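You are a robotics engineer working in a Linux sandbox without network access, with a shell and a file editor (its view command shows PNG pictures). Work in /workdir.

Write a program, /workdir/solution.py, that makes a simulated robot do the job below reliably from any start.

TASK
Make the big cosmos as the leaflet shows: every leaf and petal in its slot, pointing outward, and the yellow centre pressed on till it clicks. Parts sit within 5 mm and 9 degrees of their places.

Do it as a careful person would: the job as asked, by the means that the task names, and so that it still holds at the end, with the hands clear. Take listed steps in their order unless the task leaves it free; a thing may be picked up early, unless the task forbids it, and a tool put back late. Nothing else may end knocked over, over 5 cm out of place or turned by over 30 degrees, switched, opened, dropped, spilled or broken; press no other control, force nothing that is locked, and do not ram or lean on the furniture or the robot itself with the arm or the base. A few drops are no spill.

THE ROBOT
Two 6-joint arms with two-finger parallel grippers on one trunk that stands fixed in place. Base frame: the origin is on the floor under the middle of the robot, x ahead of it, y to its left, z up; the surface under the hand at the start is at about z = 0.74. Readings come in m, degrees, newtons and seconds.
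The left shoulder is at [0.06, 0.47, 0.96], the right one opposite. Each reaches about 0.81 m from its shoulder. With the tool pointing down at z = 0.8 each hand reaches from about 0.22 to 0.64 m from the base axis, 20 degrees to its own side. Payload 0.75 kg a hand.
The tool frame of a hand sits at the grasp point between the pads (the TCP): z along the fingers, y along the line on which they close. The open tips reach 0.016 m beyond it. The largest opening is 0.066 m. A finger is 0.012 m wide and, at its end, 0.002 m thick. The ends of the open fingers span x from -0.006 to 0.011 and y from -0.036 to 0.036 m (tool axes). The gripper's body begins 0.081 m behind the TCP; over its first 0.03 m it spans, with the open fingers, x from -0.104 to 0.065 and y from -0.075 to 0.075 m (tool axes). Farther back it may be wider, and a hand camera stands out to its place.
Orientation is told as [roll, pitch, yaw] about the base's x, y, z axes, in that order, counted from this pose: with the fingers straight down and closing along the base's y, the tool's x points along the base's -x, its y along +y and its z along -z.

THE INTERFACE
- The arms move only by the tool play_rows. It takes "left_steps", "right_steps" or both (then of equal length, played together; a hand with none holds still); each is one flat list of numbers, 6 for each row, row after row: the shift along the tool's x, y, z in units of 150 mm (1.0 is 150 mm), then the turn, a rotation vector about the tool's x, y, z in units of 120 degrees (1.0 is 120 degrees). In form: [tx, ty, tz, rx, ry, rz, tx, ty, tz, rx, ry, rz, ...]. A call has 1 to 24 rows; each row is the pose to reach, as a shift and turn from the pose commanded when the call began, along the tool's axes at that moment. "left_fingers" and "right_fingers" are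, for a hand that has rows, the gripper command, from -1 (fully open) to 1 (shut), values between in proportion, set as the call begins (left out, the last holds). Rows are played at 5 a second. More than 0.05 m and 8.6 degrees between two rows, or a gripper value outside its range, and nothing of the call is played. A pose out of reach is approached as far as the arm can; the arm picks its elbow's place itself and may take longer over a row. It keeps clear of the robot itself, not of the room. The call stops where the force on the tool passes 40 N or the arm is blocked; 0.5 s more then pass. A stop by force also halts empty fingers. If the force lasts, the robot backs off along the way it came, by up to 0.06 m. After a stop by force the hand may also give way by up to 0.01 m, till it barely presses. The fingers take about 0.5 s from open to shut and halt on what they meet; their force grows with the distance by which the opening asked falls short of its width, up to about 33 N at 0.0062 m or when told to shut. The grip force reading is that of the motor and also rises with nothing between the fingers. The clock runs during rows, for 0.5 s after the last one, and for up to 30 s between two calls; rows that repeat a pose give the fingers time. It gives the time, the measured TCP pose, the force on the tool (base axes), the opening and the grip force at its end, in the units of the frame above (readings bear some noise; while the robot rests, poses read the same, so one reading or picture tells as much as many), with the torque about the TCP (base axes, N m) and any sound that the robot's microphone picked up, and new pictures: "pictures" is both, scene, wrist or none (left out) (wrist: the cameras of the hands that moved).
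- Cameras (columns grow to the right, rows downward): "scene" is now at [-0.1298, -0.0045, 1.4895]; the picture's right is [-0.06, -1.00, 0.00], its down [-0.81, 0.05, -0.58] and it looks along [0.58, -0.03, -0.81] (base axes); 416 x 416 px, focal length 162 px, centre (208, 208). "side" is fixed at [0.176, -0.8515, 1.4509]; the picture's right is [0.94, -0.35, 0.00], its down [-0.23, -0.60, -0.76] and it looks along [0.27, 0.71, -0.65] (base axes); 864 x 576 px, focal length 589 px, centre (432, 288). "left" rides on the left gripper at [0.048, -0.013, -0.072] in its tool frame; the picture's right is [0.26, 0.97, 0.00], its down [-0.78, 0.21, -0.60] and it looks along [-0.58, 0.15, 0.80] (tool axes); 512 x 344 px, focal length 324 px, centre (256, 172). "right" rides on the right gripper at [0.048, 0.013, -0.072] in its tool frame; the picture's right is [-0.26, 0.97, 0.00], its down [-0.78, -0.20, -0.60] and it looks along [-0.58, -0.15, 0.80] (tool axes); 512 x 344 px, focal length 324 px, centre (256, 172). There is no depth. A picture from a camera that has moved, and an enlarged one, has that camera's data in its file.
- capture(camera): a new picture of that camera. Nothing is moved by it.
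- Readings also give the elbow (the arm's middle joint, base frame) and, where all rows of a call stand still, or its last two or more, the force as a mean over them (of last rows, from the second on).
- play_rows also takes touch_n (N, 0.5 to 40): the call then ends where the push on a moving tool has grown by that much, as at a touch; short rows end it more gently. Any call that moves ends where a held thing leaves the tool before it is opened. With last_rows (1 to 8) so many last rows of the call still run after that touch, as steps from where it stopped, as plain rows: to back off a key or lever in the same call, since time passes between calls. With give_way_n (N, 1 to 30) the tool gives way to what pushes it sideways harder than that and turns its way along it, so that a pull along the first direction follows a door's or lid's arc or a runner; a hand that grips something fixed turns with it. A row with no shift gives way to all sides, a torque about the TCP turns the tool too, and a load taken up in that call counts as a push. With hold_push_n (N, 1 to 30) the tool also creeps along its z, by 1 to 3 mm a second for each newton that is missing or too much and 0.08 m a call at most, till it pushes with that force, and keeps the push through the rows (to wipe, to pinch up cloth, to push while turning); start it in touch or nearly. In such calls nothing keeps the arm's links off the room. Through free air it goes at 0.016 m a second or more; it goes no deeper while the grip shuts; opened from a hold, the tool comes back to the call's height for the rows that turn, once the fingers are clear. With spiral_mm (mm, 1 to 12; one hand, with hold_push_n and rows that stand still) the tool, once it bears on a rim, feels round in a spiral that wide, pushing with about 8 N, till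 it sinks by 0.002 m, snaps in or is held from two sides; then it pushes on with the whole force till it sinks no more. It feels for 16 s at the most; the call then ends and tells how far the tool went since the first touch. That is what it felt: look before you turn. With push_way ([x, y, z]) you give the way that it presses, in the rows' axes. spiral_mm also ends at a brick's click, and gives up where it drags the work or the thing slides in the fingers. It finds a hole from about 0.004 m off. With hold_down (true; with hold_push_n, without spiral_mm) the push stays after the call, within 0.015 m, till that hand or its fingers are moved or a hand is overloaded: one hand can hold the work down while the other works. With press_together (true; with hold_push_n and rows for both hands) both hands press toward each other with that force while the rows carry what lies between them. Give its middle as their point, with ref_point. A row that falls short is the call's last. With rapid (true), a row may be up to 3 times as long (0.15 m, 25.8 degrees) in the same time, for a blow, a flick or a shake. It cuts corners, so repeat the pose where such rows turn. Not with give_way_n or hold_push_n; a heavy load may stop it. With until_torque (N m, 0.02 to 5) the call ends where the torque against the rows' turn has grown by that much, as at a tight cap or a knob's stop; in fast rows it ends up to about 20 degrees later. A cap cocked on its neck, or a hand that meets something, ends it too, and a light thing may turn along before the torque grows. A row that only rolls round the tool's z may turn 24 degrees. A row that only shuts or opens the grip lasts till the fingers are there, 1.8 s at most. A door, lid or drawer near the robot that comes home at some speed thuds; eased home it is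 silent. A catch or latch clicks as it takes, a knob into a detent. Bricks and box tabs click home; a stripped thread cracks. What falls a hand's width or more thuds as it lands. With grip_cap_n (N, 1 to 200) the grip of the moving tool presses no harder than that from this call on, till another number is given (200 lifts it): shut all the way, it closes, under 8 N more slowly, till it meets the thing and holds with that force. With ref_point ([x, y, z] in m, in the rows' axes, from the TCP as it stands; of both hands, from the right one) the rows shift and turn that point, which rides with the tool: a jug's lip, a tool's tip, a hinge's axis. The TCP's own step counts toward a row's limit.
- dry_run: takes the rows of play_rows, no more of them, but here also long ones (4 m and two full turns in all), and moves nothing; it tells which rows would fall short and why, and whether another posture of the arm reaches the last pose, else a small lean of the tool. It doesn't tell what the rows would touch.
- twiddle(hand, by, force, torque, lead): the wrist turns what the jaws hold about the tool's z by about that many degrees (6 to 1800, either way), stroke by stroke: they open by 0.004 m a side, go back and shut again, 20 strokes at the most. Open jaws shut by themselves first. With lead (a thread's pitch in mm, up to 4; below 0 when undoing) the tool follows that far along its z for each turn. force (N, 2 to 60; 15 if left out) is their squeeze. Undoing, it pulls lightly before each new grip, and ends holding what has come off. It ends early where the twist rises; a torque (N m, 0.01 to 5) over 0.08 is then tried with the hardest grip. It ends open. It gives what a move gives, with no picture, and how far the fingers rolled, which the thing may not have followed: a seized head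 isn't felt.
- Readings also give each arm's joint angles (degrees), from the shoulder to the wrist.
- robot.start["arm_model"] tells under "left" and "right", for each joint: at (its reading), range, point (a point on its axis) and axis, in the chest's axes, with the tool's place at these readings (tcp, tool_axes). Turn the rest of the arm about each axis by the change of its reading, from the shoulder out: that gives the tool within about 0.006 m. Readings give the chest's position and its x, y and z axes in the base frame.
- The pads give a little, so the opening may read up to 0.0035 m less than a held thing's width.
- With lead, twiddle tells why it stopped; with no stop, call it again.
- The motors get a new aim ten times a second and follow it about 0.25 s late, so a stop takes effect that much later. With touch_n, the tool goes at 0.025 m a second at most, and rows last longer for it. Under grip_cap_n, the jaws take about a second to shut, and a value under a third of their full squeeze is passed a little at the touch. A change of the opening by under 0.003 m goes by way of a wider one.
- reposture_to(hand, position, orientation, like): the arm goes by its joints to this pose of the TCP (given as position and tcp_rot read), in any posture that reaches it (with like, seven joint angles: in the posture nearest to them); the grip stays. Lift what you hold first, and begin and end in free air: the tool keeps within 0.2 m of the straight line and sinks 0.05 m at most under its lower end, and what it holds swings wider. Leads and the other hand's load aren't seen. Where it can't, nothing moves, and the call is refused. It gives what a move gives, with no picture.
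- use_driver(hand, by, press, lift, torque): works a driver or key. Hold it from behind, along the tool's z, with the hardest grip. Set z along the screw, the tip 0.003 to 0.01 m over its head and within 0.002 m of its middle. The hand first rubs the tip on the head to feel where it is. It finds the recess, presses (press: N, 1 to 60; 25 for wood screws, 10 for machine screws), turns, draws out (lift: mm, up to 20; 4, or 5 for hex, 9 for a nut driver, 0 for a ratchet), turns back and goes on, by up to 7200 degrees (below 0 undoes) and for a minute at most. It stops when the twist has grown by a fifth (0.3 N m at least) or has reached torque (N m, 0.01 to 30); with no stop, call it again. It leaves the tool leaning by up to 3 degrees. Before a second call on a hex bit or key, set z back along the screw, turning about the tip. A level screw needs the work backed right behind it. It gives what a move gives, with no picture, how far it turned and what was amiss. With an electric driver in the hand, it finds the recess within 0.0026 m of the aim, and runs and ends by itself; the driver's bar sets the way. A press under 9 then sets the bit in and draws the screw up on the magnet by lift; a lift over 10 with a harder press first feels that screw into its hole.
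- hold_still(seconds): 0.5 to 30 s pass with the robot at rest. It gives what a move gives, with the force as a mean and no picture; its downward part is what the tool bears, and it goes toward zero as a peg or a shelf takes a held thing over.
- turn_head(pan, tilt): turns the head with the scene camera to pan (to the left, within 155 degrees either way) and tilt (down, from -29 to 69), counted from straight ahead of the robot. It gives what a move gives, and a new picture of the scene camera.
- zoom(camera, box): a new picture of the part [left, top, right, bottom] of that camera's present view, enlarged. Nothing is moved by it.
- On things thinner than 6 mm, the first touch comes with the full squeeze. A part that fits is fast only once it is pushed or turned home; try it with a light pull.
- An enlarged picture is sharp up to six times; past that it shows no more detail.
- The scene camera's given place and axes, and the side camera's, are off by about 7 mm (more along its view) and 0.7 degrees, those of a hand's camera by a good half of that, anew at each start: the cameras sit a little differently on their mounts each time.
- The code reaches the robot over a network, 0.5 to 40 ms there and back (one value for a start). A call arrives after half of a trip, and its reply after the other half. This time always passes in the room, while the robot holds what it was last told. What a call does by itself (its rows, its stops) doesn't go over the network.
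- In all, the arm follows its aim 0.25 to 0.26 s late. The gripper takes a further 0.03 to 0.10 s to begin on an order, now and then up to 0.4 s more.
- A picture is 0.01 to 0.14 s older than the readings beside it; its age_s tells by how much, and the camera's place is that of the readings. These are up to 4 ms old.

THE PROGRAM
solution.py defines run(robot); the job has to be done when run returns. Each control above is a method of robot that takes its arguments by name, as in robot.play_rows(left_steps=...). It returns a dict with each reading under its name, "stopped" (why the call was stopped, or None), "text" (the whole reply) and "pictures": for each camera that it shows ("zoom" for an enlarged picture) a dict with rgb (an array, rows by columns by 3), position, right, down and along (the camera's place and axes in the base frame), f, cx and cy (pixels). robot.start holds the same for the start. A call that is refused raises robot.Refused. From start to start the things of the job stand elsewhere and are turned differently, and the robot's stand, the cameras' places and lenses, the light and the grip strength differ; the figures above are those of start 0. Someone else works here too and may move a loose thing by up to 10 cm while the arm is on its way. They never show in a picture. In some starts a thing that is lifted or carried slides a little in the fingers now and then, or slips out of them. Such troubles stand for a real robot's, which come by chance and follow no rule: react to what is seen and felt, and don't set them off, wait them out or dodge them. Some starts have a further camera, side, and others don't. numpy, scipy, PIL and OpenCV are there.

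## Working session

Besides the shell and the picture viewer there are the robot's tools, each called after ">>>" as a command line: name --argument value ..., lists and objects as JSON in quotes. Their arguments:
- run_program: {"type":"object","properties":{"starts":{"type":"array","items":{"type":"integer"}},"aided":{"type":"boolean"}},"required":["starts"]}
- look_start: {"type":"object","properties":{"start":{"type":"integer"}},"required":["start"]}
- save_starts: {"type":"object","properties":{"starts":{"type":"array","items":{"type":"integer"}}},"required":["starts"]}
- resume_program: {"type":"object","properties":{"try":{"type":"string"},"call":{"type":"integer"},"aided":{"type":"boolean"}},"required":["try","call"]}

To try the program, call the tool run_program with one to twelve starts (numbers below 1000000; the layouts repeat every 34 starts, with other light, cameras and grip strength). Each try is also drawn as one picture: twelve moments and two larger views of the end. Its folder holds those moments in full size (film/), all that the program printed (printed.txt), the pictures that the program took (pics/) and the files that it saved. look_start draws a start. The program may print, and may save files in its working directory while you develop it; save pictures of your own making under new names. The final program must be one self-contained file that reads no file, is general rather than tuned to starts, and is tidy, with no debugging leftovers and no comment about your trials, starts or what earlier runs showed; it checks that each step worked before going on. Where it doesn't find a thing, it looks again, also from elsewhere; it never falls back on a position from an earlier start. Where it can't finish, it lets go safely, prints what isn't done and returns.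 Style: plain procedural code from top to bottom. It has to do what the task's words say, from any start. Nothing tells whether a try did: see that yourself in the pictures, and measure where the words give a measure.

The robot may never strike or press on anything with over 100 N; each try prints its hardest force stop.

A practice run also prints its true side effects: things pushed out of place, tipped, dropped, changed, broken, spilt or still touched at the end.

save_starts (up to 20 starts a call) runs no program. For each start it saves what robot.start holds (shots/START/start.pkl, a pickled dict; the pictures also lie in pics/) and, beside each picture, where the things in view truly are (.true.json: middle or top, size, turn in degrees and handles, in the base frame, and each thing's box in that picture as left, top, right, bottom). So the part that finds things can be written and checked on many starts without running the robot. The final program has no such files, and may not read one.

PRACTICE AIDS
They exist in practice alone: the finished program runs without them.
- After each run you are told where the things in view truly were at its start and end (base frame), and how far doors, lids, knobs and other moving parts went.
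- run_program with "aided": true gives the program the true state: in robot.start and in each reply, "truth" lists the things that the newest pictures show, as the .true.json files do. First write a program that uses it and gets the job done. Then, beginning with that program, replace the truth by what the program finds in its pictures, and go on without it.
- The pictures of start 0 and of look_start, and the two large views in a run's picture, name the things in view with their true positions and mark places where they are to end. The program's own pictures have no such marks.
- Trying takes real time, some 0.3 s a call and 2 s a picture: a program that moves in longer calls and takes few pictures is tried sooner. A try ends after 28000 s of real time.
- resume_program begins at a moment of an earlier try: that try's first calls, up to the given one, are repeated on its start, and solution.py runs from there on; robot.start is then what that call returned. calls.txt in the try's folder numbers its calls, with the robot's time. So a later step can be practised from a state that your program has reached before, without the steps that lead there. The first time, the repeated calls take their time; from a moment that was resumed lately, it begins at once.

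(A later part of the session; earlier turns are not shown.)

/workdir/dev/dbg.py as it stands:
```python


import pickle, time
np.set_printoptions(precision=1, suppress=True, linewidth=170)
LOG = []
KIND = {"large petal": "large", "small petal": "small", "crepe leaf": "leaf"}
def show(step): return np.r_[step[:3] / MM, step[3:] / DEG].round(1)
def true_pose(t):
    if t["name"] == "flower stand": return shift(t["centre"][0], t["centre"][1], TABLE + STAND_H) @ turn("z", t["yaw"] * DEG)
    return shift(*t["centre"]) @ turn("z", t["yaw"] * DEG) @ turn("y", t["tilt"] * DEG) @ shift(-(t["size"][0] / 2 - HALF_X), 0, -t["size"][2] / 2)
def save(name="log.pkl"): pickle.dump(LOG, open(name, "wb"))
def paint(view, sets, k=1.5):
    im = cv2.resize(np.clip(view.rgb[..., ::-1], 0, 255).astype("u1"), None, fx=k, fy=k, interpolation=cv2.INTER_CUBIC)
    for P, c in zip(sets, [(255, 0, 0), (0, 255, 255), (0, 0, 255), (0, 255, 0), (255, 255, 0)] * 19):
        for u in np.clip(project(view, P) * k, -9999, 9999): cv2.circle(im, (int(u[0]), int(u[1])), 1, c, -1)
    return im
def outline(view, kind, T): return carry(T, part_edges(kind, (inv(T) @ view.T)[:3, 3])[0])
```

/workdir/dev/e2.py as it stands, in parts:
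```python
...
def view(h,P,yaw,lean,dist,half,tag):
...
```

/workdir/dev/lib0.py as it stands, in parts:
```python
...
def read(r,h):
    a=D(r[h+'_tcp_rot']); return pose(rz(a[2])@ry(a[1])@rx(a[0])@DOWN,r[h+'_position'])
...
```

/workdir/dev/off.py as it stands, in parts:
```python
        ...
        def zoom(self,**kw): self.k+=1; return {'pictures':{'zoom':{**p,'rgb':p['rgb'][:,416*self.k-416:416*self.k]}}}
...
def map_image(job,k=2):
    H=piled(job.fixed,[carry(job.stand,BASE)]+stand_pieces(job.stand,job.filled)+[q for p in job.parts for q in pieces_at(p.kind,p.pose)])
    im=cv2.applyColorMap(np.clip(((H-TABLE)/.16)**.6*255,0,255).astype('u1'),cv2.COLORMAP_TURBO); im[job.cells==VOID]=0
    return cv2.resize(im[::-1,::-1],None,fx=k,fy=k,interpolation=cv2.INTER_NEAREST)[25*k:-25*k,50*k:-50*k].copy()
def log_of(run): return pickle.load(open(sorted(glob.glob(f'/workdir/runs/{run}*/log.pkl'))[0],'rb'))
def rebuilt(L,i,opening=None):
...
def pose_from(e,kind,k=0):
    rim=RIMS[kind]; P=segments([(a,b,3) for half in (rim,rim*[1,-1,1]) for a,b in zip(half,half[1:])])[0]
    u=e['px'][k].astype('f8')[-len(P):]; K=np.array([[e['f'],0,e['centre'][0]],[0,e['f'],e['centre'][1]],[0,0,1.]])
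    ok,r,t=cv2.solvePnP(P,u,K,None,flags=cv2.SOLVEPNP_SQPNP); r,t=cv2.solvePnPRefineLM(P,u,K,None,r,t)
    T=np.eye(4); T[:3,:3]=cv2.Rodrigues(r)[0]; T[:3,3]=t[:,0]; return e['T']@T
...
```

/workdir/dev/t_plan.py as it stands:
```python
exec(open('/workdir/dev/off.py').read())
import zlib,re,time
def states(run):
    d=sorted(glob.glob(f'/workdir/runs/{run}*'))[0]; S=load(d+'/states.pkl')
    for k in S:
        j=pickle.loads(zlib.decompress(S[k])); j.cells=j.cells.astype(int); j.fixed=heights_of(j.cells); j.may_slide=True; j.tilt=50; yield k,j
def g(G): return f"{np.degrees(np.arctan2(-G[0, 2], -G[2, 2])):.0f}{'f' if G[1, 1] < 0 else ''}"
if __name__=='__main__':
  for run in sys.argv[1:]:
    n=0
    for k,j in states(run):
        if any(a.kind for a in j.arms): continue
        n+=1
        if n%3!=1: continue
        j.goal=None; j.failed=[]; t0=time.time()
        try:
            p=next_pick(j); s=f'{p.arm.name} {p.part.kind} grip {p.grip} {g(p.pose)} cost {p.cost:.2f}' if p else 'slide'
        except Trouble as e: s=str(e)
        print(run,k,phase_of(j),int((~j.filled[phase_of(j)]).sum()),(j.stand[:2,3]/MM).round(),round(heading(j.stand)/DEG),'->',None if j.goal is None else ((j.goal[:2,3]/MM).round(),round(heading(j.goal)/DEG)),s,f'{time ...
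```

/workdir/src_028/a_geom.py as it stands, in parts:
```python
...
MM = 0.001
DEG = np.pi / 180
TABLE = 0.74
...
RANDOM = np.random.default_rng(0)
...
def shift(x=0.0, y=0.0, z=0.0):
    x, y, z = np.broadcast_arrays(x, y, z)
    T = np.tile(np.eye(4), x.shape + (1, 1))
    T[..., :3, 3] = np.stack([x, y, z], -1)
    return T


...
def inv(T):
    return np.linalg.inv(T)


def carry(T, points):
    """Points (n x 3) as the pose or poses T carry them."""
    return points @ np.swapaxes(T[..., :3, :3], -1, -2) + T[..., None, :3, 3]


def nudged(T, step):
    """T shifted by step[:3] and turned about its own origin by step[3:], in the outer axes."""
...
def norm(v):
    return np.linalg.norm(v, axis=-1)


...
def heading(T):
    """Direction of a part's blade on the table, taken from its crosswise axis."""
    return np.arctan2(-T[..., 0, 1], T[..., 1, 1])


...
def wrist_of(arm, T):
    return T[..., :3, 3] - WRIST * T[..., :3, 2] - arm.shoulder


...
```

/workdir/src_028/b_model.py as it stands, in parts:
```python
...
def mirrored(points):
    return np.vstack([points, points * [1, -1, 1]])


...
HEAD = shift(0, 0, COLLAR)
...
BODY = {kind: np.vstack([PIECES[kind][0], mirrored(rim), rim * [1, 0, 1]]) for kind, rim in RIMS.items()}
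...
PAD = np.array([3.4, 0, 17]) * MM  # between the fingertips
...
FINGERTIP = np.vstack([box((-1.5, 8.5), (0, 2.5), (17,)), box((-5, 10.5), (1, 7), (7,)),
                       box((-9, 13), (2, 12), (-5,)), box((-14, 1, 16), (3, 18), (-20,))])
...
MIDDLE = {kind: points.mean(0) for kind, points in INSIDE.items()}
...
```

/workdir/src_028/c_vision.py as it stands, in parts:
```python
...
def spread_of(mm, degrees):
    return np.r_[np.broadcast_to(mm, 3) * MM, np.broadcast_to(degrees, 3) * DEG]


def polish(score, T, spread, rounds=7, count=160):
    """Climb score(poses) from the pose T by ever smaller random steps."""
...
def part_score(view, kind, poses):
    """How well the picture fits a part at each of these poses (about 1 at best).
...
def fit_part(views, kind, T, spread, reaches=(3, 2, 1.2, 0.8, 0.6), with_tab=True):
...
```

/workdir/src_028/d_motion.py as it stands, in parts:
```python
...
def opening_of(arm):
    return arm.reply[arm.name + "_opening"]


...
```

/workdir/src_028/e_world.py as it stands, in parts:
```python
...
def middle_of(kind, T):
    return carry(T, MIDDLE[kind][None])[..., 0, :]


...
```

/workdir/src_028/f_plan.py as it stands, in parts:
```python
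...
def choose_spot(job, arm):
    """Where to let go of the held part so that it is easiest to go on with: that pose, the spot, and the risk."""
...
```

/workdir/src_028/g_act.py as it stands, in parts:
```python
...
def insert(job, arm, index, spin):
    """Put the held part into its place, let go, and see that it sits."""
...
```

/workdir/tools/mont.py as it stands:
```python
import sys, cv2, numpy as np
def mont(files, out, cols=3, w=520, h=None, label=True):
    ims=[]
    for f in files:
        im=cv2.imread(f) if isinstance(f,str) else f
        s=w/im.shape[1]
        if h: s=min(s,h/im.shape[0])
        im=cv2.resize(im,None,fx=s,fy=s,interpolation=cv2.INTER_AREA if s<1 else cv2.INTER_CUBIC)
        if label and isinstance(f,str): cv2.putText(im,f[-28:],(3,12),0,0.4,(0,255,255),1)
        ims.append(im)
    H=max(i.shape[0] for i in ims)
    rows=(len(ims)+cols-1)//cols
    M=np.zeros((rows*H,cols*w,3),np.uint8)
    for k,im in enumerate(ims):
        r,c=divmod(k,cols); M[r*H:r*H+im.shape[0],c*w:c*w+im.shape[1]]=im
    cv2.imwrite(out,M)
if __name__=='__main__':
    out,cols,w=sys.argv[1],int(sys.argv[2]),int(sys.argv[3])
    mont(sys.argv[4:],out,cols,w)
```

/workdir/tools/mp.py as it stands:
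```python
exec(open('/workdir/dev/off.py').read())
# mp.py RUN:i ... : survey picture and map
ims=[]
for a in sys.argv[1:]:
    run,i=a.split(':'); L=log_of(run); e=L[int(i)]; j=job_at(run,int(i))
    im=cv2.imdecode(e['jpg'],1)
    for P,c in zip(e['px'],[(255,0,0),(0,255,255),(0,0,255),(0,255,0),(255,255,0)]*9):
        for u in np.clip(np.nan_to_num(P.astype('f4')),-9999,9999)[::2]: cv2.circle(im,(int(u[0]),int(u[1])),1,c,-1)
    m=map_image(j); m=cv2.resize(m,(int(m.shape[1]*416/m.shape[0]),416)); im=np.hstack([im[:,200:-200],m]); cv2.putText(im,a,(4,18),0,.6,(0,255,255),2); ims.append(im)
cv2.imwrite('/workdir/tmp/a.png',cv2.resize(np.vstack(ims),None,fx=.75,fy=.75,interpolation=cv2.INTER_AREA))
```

View /workdir/tmp/a.png

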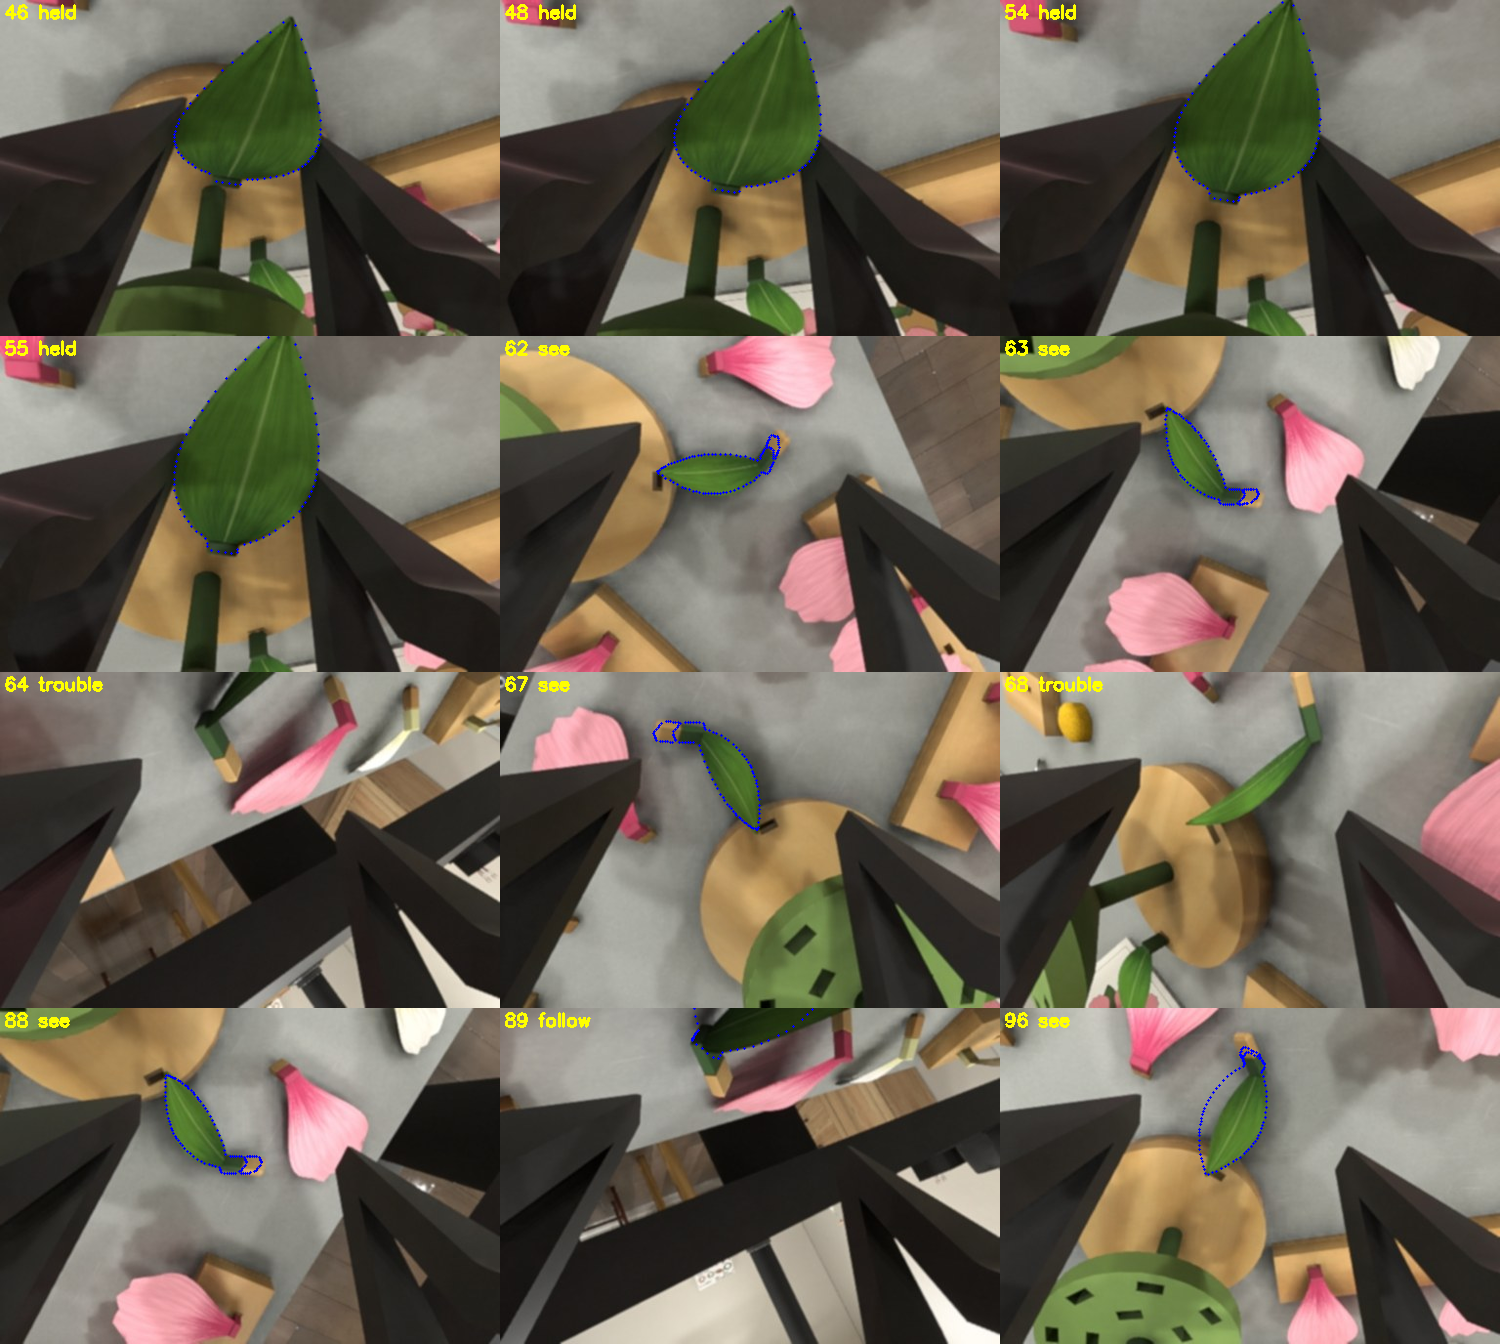

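```bash
cd /workdir; cat > dev/t_wide.py <<'EOF'
exec(open('/workdir/dev/off.py').read())
import time
L=log_of('028_start40')
def wide(view,kind,T,n=24):
    pivot=shift(*MIDDLE[kind]); M=T@pivot; ray=M[:3,3]-view.T[:3,3]; ray/=norm(ray); out=[]
    for k in range(n):
        S=nudged(M,np.r_[ray*RANDOM.normal()*.02,RANDOM.normal(size=3)*12*DEG]) if k else M
        S,f=polish(lambda P:part_score(view,kind,P@inv(pivot)),S,spread_of(3,5),6,120)
        S,met=fit_part([view],kind,S@inv(pivot),spread_of(8,8),(3,2.5,1.5,1.2,0.8,0.8))
        out.append((S,met,part_score(view,kind,S[None])[0]))
    return sorted(out,key=lambda t:-t[1]-.5*t[2])
ims=[]
for i in (62,63,67,88,96,71):
    v=rebuilt(L,i); T=pose_from(L[i],'leaf'); t=time.time(); o=wide(v,'leaf',T)
    print(i,'was',(T@HEAD)[:3,3]/MM,T[2,:3]*100,f'{time.time()-t:.1f}s')
    for S,m,s in o[:4]: print('    ',(S@HEAD)[:3,3]/MM,S[2,:3]*100,round(m,2),round(s,2),'low',round((carry(S,BODY['leaf'])[:,2].min()-TABLE)/MM))
    ims.append(paint(v,[outline(v,'leaf',o[0][0])]))
mont(ims,'/workdir/tmp/a.png',3,560)
EOF
python dev/t_wide.py
```

```text
62 was [353.5 202.6 757.9] [-43.7 -61.   66.1] 1.4s
     [354.8 199.5 769. ] [-64.9 -50.3  57.1] 0.69 1.01 low -8
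     [354.9 199.7 766.3] [-67.5 -46.9  57. ] 0.68 1.0 low -13
     [354.7 199.8 766.3] [-62.  -51.3  59.3] 0.65 1.04 low -8
     [354.6 200.  764.9] [-61.6 -50.9  60. ] 0.65 1.04 low -9
63 was [355.2 196.9 765.3] [-57.1 -62.4  53.4] 1.4s
     [355.9 195.6 768.7] [-66.1 -55.6  50.4] 0.67 1.04 low -11
     [356.  195.6 769. ] [-66.3 -55.4  50.4] 0.67 1.04 low -10
     [356.5 195.3 771.7] [-64.4 -57.9  50.1] 0.67 1.04 low -6
     [356.7 194.9 774.1] [-65.3 -57.9  48.8] 0.67 1.03 low -5
67 was [362.8 200.4 786.7] [-55.3 -70.2  44.9] 1.4s
     [362.3 201.3 769.2] [-53.3 -67.3  51.3] 0.62 1.06 low 0
     [362.  201.4 768.4] [-50.2 -68.8  52.5] 0.61 1.06 low 1
     [363.5 200.6 784.3] [-56.7 -68.9  45.1] 0.6 1.06 low 11
     [363.3 200.5 784.4] [-56.1 -69.3  45.4] 0.6 1.05 low 12
88 was [355.7 196.2 771.2] [-61.9 -60.8  49.7] 1.3s
     [355.6 196.3 767.7] [-65.  -55.7  51.8] 0.69 1.02 low -10
     [356.  195.6 773.1] [-66.5 -56.2  49.2] 0.67 1.01 low -7
     [355.8 195.6 771.6] [-70.7 -53.1  46.6] 0.68 0.97 low -12
     [355.6 196.8 764.2] [-64.5 -55.   53.1] 0.65 1.02 low -13
96 was [350.3 200.  759.6] [ -8.3 -17.8  98.1] 1.3s
     [354.3 202.7 763.2] [-15.3 -61.1  77.6] 0.63 1.04 low -4
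     [353.9 202.5 764.8] [-22.5 -59.5  77.2] 0.58 1.03 low -2
     [354.2 202.8 762.8] [-13.1 -61.   78.1] 0.57 1.04 low -5
     [356.2 203.8 752.3] [ -5.6 -57.8  81.4] 0.57 1.01 low -16
71 was [361.2 201.6 763.6] [-47.5 -66.9  57.2] 1.4s
     [362.3 201.6 755.4] [-58.3 -58.   56.8] 0.67 0.97 low -16
     [362.  201.1 768.9] [-53.  -66.5  52.7] 0.6 1.04 low 0
     [361.8 200.9 768.5] [-51.6 -66.6  53.9] 0.58 1.07 low 1
     [361.9 200.8 769.9] [-53.9 -66.5  51.8] 0.58 1.04 low 0
```

View /workdir/tmp/a.png

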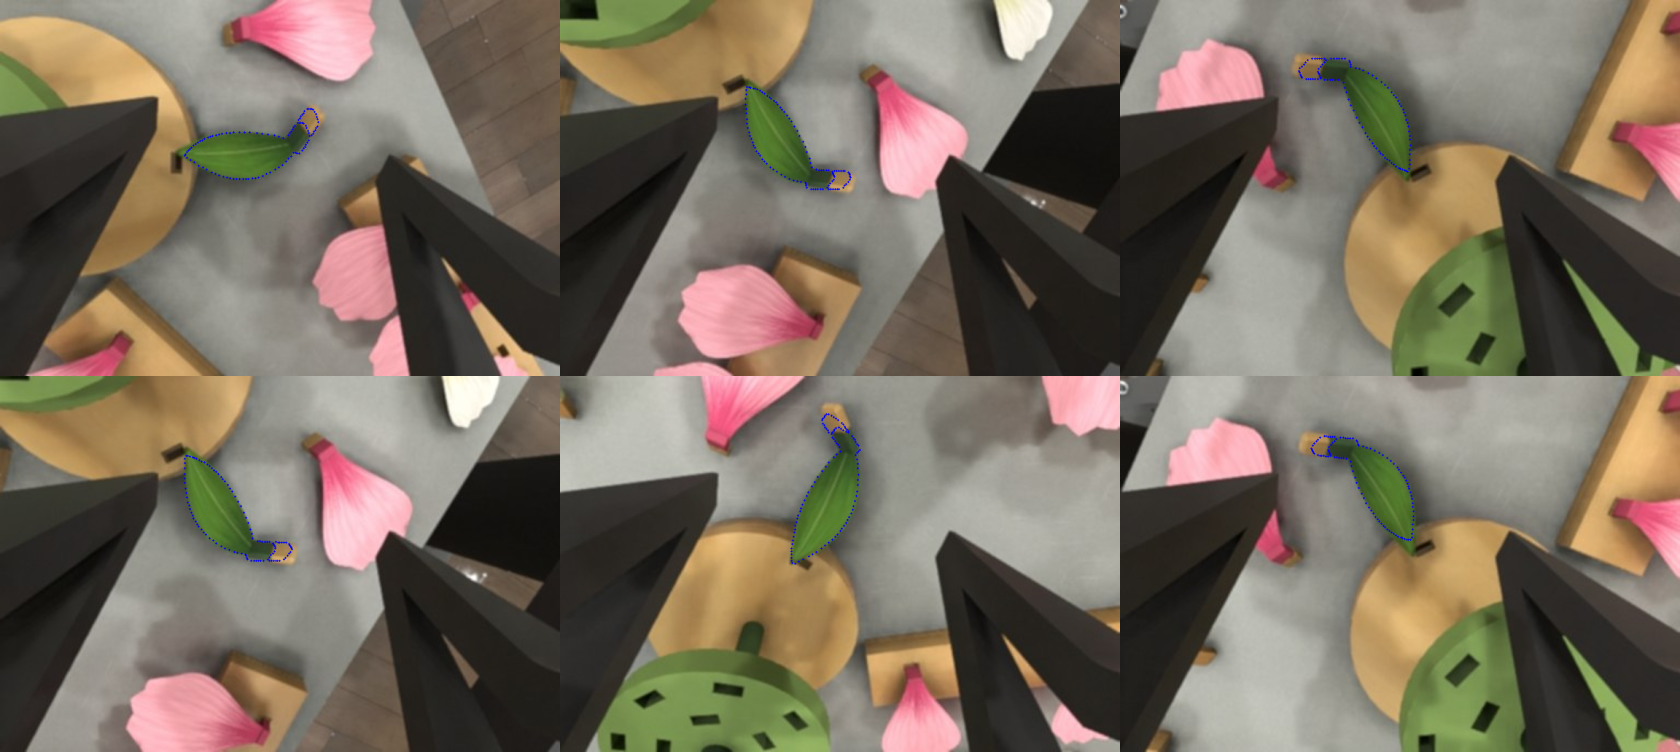

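```bash
cd /workdir; cat > dev/t_wide.py <<'EOF'
exec(open('/workdir/dev/off.py').read())
import time
L=log_of('028_start40')
def reversed_in_depth(kind,T,eye):
    middle=middle_of(kind,T); ray=(middle-eye)/norm(middle-eye); M=np.eye(4); M[:3,:3]-=2*np.outer(ray,ray)
    return shift(*middle)@M@shift(*-middle)@T@np.diag([1,-1,1,1.])
def wide(view,kind,T,n=6):
    pivot=shift(*MIDDLE[kind]); M=T@pivot; ray=M[:3,3]-view.T[:3,3]; ray/=norm(ray); out=[]
    for k in range(n):
        S=nudged(M,np.r_[ray*RANDOM.normal()*.02,RANDOM.normal(size=3)*8*DEG]) if k else M
        S,f=polish(lambda P:part_score(view,kind,P@inv(pivot)),S,spread_of(3,5),6,120)
        S,met=fit_part([view],kind,S@inv(pivot),spread_of(8,8),(3,2.5,1.5,1.2,0.8,0.8))
        out.append((S,met,part_score(view,kind,S[None])[0]))
    return sorted(out,key=lambda t:-t[1]-.5*t[2])
ims=[]
for i in (62,63,67,88,96,71):
    v=rebuilt(L,i); T=pose_from(L[i],'leaf'); t=time.time(); o=wide(v,'leaf',reversed_in_depth('leaf',T,v.T[:3,3]))
    print(i,'was',(T@HEAD)[:3,3]/MM,T[2,:3]*100,f'{time.time()-t:.1f}s')
    for S,m,s in o[:4]: print('    ',(S@HEAD)[:3,3]/MM,S[2,:3]*100,round(m,2),round(s,2),'low',round((carry(S,BODY['leaf'])[:,2].min()-TABLE)/MM))
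    ims.append(paint(v,[outline(v,'leaf',o[0][0])]))
mont(ims,'/workdir/tmp/a.png',3,560)
EOF
python dev/t_wide.py
```

```text
62 was [353.5 202.6 757.9] [-43.7 -61.   66.1] 0.4s
     [352.8 202.3 742.9] [ 59.2 -70.8 -38.5] 0.79 1.02 low -2
     [352.2 202.5 742.3] [ 56.8 -71.9 -40. ] 0.78 1.0 low -4
     [352.4 202.4 742.6] [ 57.7 -71.4 -39.6] 0.77 1.0 low -3
     [353.4 203.2 737.4] [ 57.6 -69.7 -42.7] 0.67 1.05 low -8
63 was [355.2 196.9 765.3] [-57.1 -62.4  53.4] 0.4s
     [353.1 197.2 747.3] [ 62.2 -70.1 -34.8] 0.73 1.02 low 2
     [353.3 197.1 747.9] [ 62.7 -70.  -34.2] 0.71 1.02 low 3
     [353.1 198.2 743.6] [ 60.7 -69.7 -38.1] 0.71 1.02 low -1
     [353.1 197.3 747.2] [ 62.2 -70.2 -34.8] 0.71 1.02 low 2
67 was [362.8 200.4 786.7] [-55.3 -70.2  44.9] 0.3s
     [360.2 201.5 750.4] [ 58.5 -71.9 -37.6] 0.8 1.07 low 5
     [360.1 201.5 749.7] [ 58.3 -71.9 -37.9] 0.78 1.07 low 4
     [360.2 201.5 750.2] [ 58.6 -71.8 -37.6] 0.78 1.07 low 5
     [360.2 201.5 750.2] [ 58.2 -71.9 -38. ] 0.78 1.07 low 4
88 was [355.7 196.2 771.2] [-61.9 -60.8  49.7] 0.4s
     [352.4 197.8 746.6] [ 60.5 -70.9 -36.3] 0.77 1.0 low 1
     [352.4 197.7 746.9] [ 60.6 -70.8 -36.3] 0.77 1.0 low 2
     [352.5 197.7 747. ] [ 60.7 -70.8 -36.1] 0.76 1.0 low 2
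     [352.2 199.7 735.1] [ 57.7 -68.6 -44.4] 0.68 1.04 low -11
96 was [350.3 200.  759.6] [ -8.3 -17.8  98.1] 0.4s
     [357.9 203.  744.3] [ 50.7 -72.3 -47. ] 0.71 1.04 low -3
     [362.1 204.  731.7] [ 50.7 -66.7 -54.6] 0.63 1.05 low -16
     [358.8 203.  737.4] [ 56.7 -69.4 -44.3] 0.62 1.05 low -9
     [357.1 201.8 746.3] [ 66.  -67.9 -32.1] 0.63 0.99 low 2
71 was [361.2 201.6 763.6] [-47.5 -66.9  57.2] 0.4s
     [359.9 201.1 751.2] [ 57.3 -72.3 -38.6] 0.79 1.04 low 5
     [359.9 201.1 750.9] [ 57.  -72.3 -39.2] 0.78 1.04 low 5
     [359.7 201.3 747.9] [ 59.5 -71.6 -36.4] 0.76 1.05 low 3
     [359.7 201.3 747.1] [ 59.2 -71.5 -37.1] 0.75 1.06 low 2
```

View /workdir/tmp/a.png

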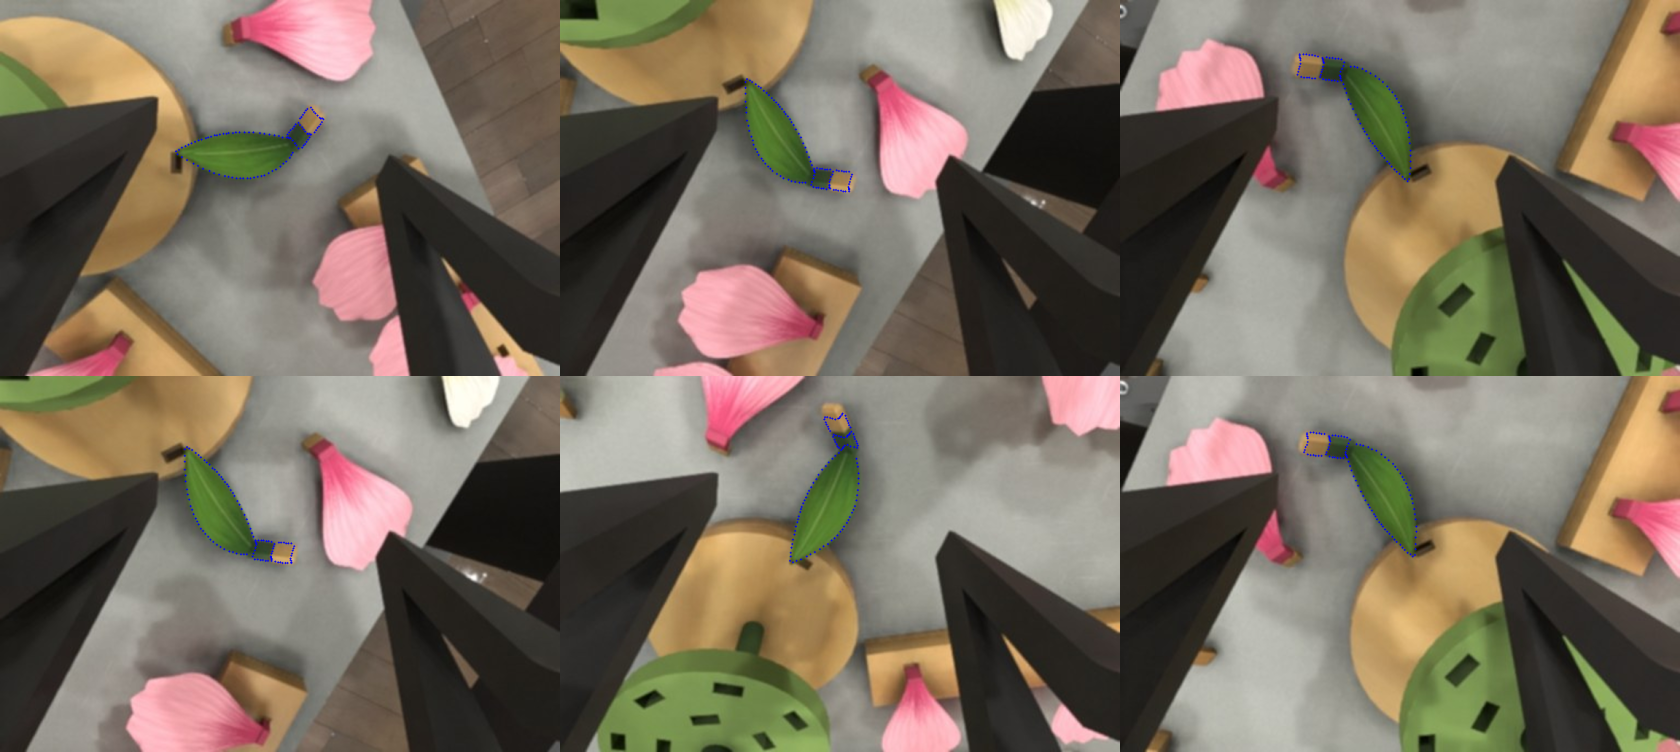

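```bash
cd /workdir; cat > dev/t_sd.py <<'EOF'
exec(open('/workdir/dev/t_plan.py').read().split("if __name__")[0])
S=dict(states('028_start40'))
for k in (208,217):
    j=S[k]; arm=[a for a in j.arms if a.kind][0]
    rel,spot,risk=choose_spot(j,arm); T=rel@inv(arm.held)
    print(k,'spot',spot[:3,3]/MM,heading(spot)/DEG,'tool',T[:3,3]/MM,T[:3,2],'w',norm(wrist_of(arm,T)),'off',arm.offset/MM,'G',g(inv(arm.held)),(inv(arm.held)@shift(*PAD))[:3,3]/MM,opening_of(arm))
    print('tips',(carry(T,mirrored(FINGERTIP+[0,.02,0]))[:,2].min()-TABLE)/MM)
    im=map_image(j); cv2.imwrite(f'/workdir/tmp/m{k}.png',im)
EOF
python dev/t_sd.py; sed -n '200,230p' runs/028_start40/calls.txt | cut -c1-260; python tools/mp.py 028_start40:26 028_start40:57 028_start40:59 028_start40:61
```

```text
208 spot [400.  200.  741.6] 180.0 tool [345.4 199.9 768. ] [ 0.4  0.  -0.9] w 0.34240718208580334 off [-0.4  1.1 -3.9] G -9f [36.6 -0.6 36.2] 0.0379
tips 8.075085005418424
217 spot [400.  200.  741.6] 180.0 tool [345.4 199.9 768. ] [ 0.4  0.  -0.9] w 0.34240718208580334 off [-0.4  1.1 -3.9] G -9f [36.6 -0.6 36.2] 0.0379
tips 8.075085005418424
200 344.6 s play_rows
201 345.3 s play_rows
202 346.4 s play_rows
203 347.4 s play_rows
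204 352.8 s play_rows
205 352.8 s zoom
206 352.8 s zoom
207 352.8 s zoom
208 352.9 s zoom
209 371.2 s play_rows
210 373.1 s play_rows
211 374.3 s play_rows
212 375.2 s play_rows
213 380.6 s play_rows
214 380.6 s zoom
215 380.7 s zoom
216 380.7 s zoom
217 380.7 s zoom
218 397.7 s play_rows
219 399.6 s play_rows
220 401.1 s play_rows
221 402.2 s play_rows
222 403.1 s play_rows
223 408.5 s play_rows
224 409.2 s play_rows
225 409.2 s zoom
226 409.2 s zoom
227 409.3 s zoom
228 409.3 s zoom
229 431.9 s play_rows
230 431.9 s capture
```

View /workdir/tmp/a.png

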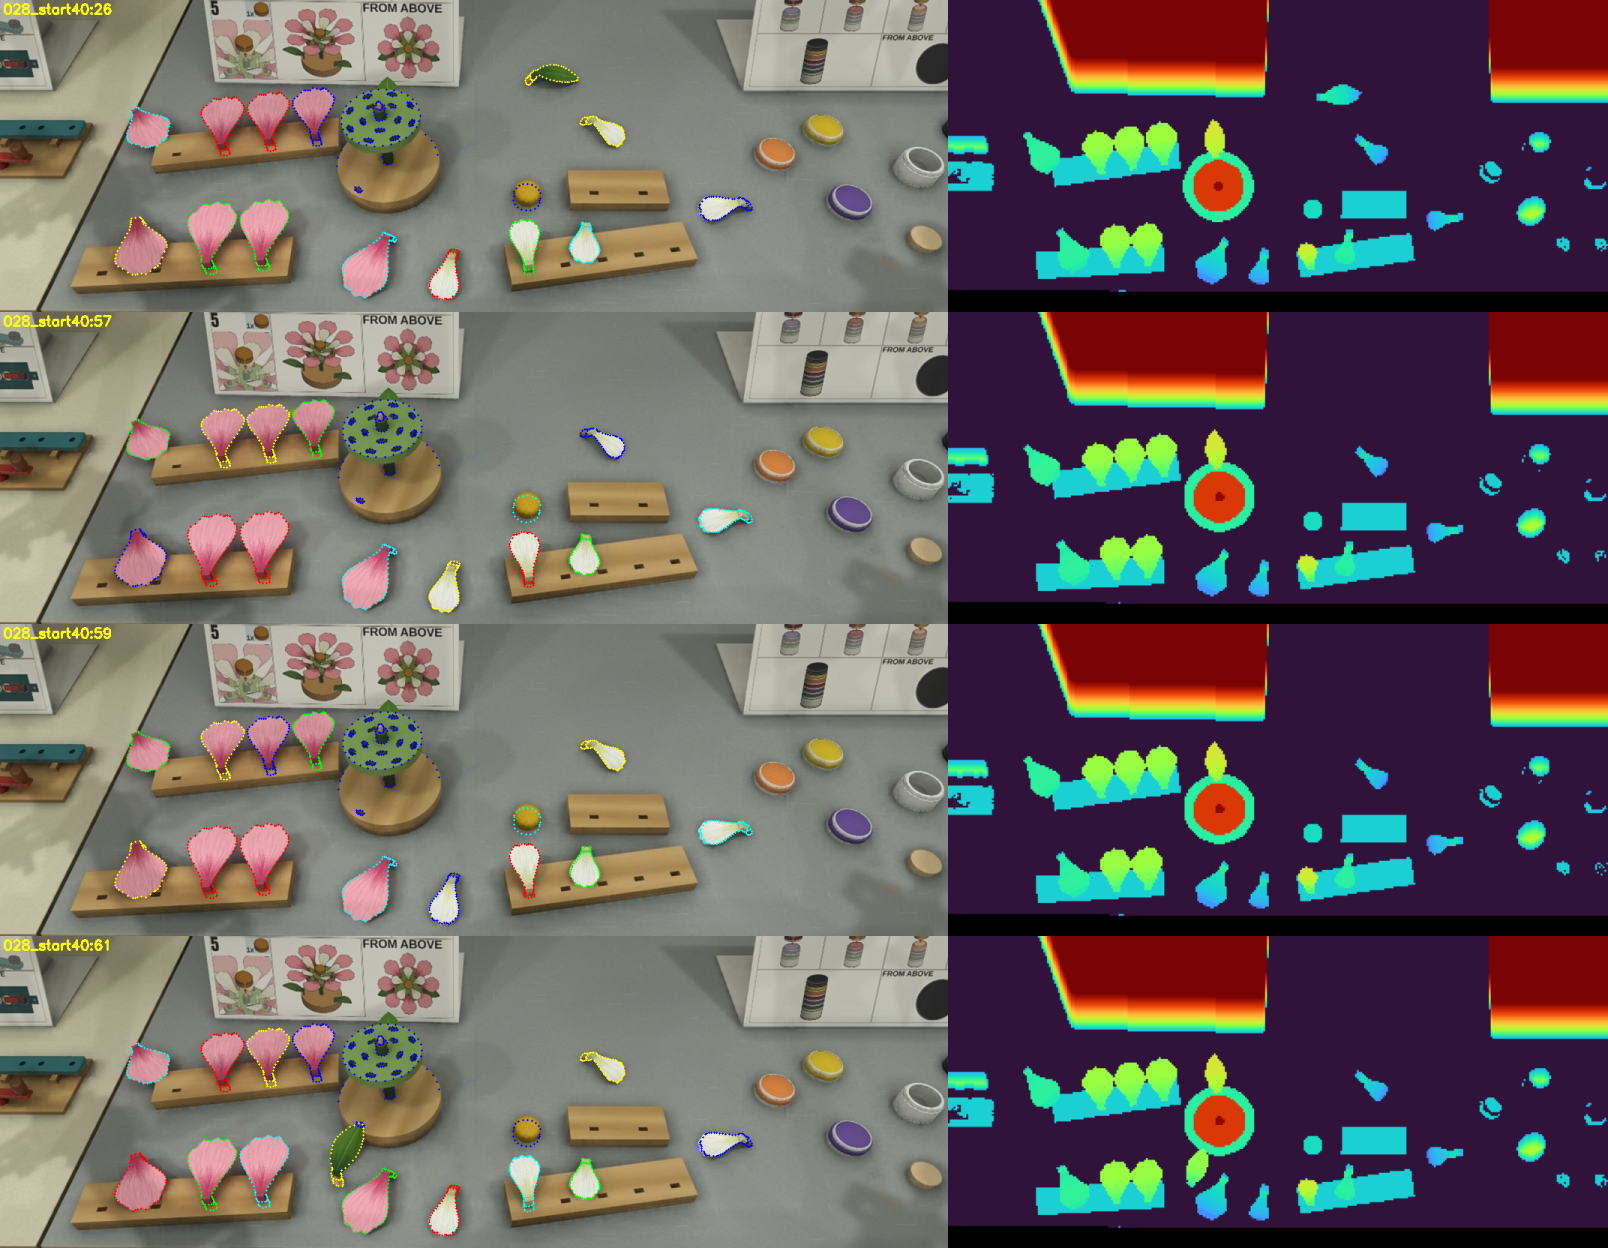

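```bash
cd /workdir; cat > solution.py <<'EOF'
def run(robot):
    print(robot.start["text"])
    robot.capture(camera="left")
    robot.zoom(camera="scene", box=[130, 150, 220, 240])
    try:
        robot.capture(camera="side")
    except robot.Refused as e:
        print(e)
EOF
```

```text
(no output)
```

>>> resume_program --try "028_start40" --call 210

```text
start 40: the program ran to its end; ended at 374 s after 3 calls; force stops 0; side effects: cosmos leaf0 is still touched; picture: runs/030_start40/film.png
truly, at the start (base frame, m): flower stand middle [0.501, 0.092, 0.816], turned 144.0 degrees; large petal middle [0.335, 0.459, 0.752], turned -153.0 degrees; large petal middle [0.315, 0.141, 0.742], turned 154.0 degrees; large petal middle [0.344, 0.359, 0.767], turned 4.0 degrees; large petal middle [0.348, 0.289, 0.767], turned 4.0 degrees; large petal middle [0.551, 0.528, 0.752], turned -140.0 degrees; large petal middle [0.549, 0.399, 0.767], turned 8.0 degrees; large petal middle [0.559, 0.33, 0.767], turned 8.0 degrees; large petal middle [0.569, 0.26, 0.767], turned 8.0 degrees; small petal middle [0.326, -0.061, 0.772], turned 9.0 degrees; small petal middle [0.303, 0.04, 0.742], turned 168.0 degrees; small petal middle [0.347, -0.144, 0.752], turned 172.0 degrees; small petal middle [0.409, -0.353, 0.742], turned 99.0 degrees; small petal middle [0.559, -0.193, 0.742], turned -129.0 degrees; crepe leaf middle [0.677, -0.123, 0.742], turned -83.0 degrees; crepe leaf middle [0.312, -0.402, 0.742], turned -132.0 degrees
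truly, at the end (base frame, m): flower stand middle [0.48, 0.135, 0.816], turned 166.0 degrees; large petal middle [0.335, 0.459, 0.752], turned -153.0 degrees; large petal middle [0.315, 0.141, 0.742], turned 154.0 degrees; large petal middle [0.344, 0.359, 0.767], turned 4.0 degrees; large petal middle [0.348, 0.289, 0.767], turned 4.0 degrees; large petal middle [0.551, 0.528, 0.752], turned -140.0 degrees; large petal middle [0.549, 0.399, 0.767], turned 8.0 degrees; large petal middle [0.559, 0.33, 0.767], turned 8.0 degrees; large petal middle [0.569, 0.26, 0.767], turned 8.0 degrees; small petal middle [0.326, -0.061, 0.772], turned 9.0 degrees; small petal middle [0.303, 0.04, 0.742], turned 168.0 degrees; small petal middle [0.347, -0.144, 0.752], turned 172.0 degrees; small petal middle [0.409, -0.353, 0.742], turned 99.0 degrees; small petal middle [0.559, -0.193, 0.742], turned -129.0 degrees; crepe leaf middle [0.336, 0.195, 0.759], turned -157.0 degrees; crepe leaf middle [0.481, 0.028, 0.759], turned -144.0 degrees
time_s: 373.6
left_position: [0.3436, 0.2035, 0.7753]
left_tcp_rot: [6.1, -25.2, -9.7]
left_force: [-5.4, 5.0, 30.6]
left_wrist_torque: [-0.1, 0.1, -0.16]
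left_opening: 0.0023
left_grip_force: 32.4
left_joint angles: [54.2, 24.2, 0.0, 123.7, -52.5, 28.0, 92.1]
left_elbow: [0.1659, 0.3252, 1.2135]
right_position: [0.2881, -0.6594, 0.9939]
right_tcp_rot: [1.2, -1.4, -38.4]
right_force: [0.9, -0.4, -0.6]
right_wrist_torque: [0.01, 0.0, 0.03]
right_opening: 0.0309
right_grip_force: 0.1
right_joint angles: [-40.5, -11.1, 0.0, 115.0, 1.3, 74.8, -2.4]
right_elbow: [0.0621, -0.4694, 1.2658]
left joints allow a turn about the tool's z of: [270.0, -80.0]
chest position: [-0.0002, -0.0001, 0.9599]
chest axes: [[1.0, 0.0, 0.0004], [0.0, 1.0, 0.0002], [-0.0004, -0.0002, 1.0]]
head pan, tilt: [0.0, 49.9]
```

```bash
cd /workdir; ls runs/030_start40/pics; python - <<'EOF'
import sys,glob,cv2
sys.path.insert(0,'tools')
from mont import mont
ims=[cv2.imread(f) for f in sorted(glob.glob('runs/030_start40/pics/*.png'))]
mont([cv2.resize(i,(640,480)) for i in ims[-3:]],'tmp/a.png',3,640)
EOF
grep -n "touch_n" src/*.py src_028/*.py | head; grep -a -A3 "538s/337" runs/028_start40/dev.txt | cut -c1-400;  grep -a -A3 "603s/353. SET" runs/028_start40/dev.txt | cut -c1-400
```

```text
242_left.json
242_left.png
243_zoom.json
243_zoom.png
244_side.json
244_side.png
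src/g_act.py:206:    glide(arm, raised(T, 0 if unsure else -0.004), stride=0.003, touch_n=20)
src_028/g_act.py:206:    glide(arm, raised(T, 0 if unsure else -0.004), stride=0.003, touch_n=20)
[538s/337] SET DOWN risk0.0 
      [[ [] aim [-54.2  22.5 123.2  51.8  28.3 -91.5] lag [ 0.3  2.2 -0.1  0.6 -0.4 -1.2] sag [ 0.1 -0.2 -0.1  0.3 -0.4 -0.1] ]] 
  !! the left arm was stopped: stopped in row 2 (left hand): the force on the tool passed its limit at 40 N (the readings are from after the stop); the commanded pose is now the measured one [0.97] {'stand': 0.8, 'part': 0.38, 'track': 1.72} #56
[603s/353] SURVEY #57 stand [475. 126.] 165 la0.96 la0.95 la0.95 la0.95 la0.94 la0.94 la0.94 la0.92 sm1.00 sm1.00 sm0.99 sm0.95 sm0.93 ce0.76  @208
[603s/353] SET DOWN risk0.0 
  !! the left arm was stopped: stopped in row 2 (left hand): the force on the tool passed its limit at 40 N (the readings are from after the stop); the commanded pose is now the measured one [0.76] {'stand': 0.99, 'part': 0.25, 'track': 2.5} #58
[657s/381] SURVEY #59 stand [475. 126.] 165 la0.96 la0.96 la0.95 la0.95 la0.94 la0.94 la0.94 la0.92 sm1.01 sm1.00 sm0.99 sm0.96 sm0.93 ce0.78  @217
[657s/381] SET DOWN risk0.0 
```

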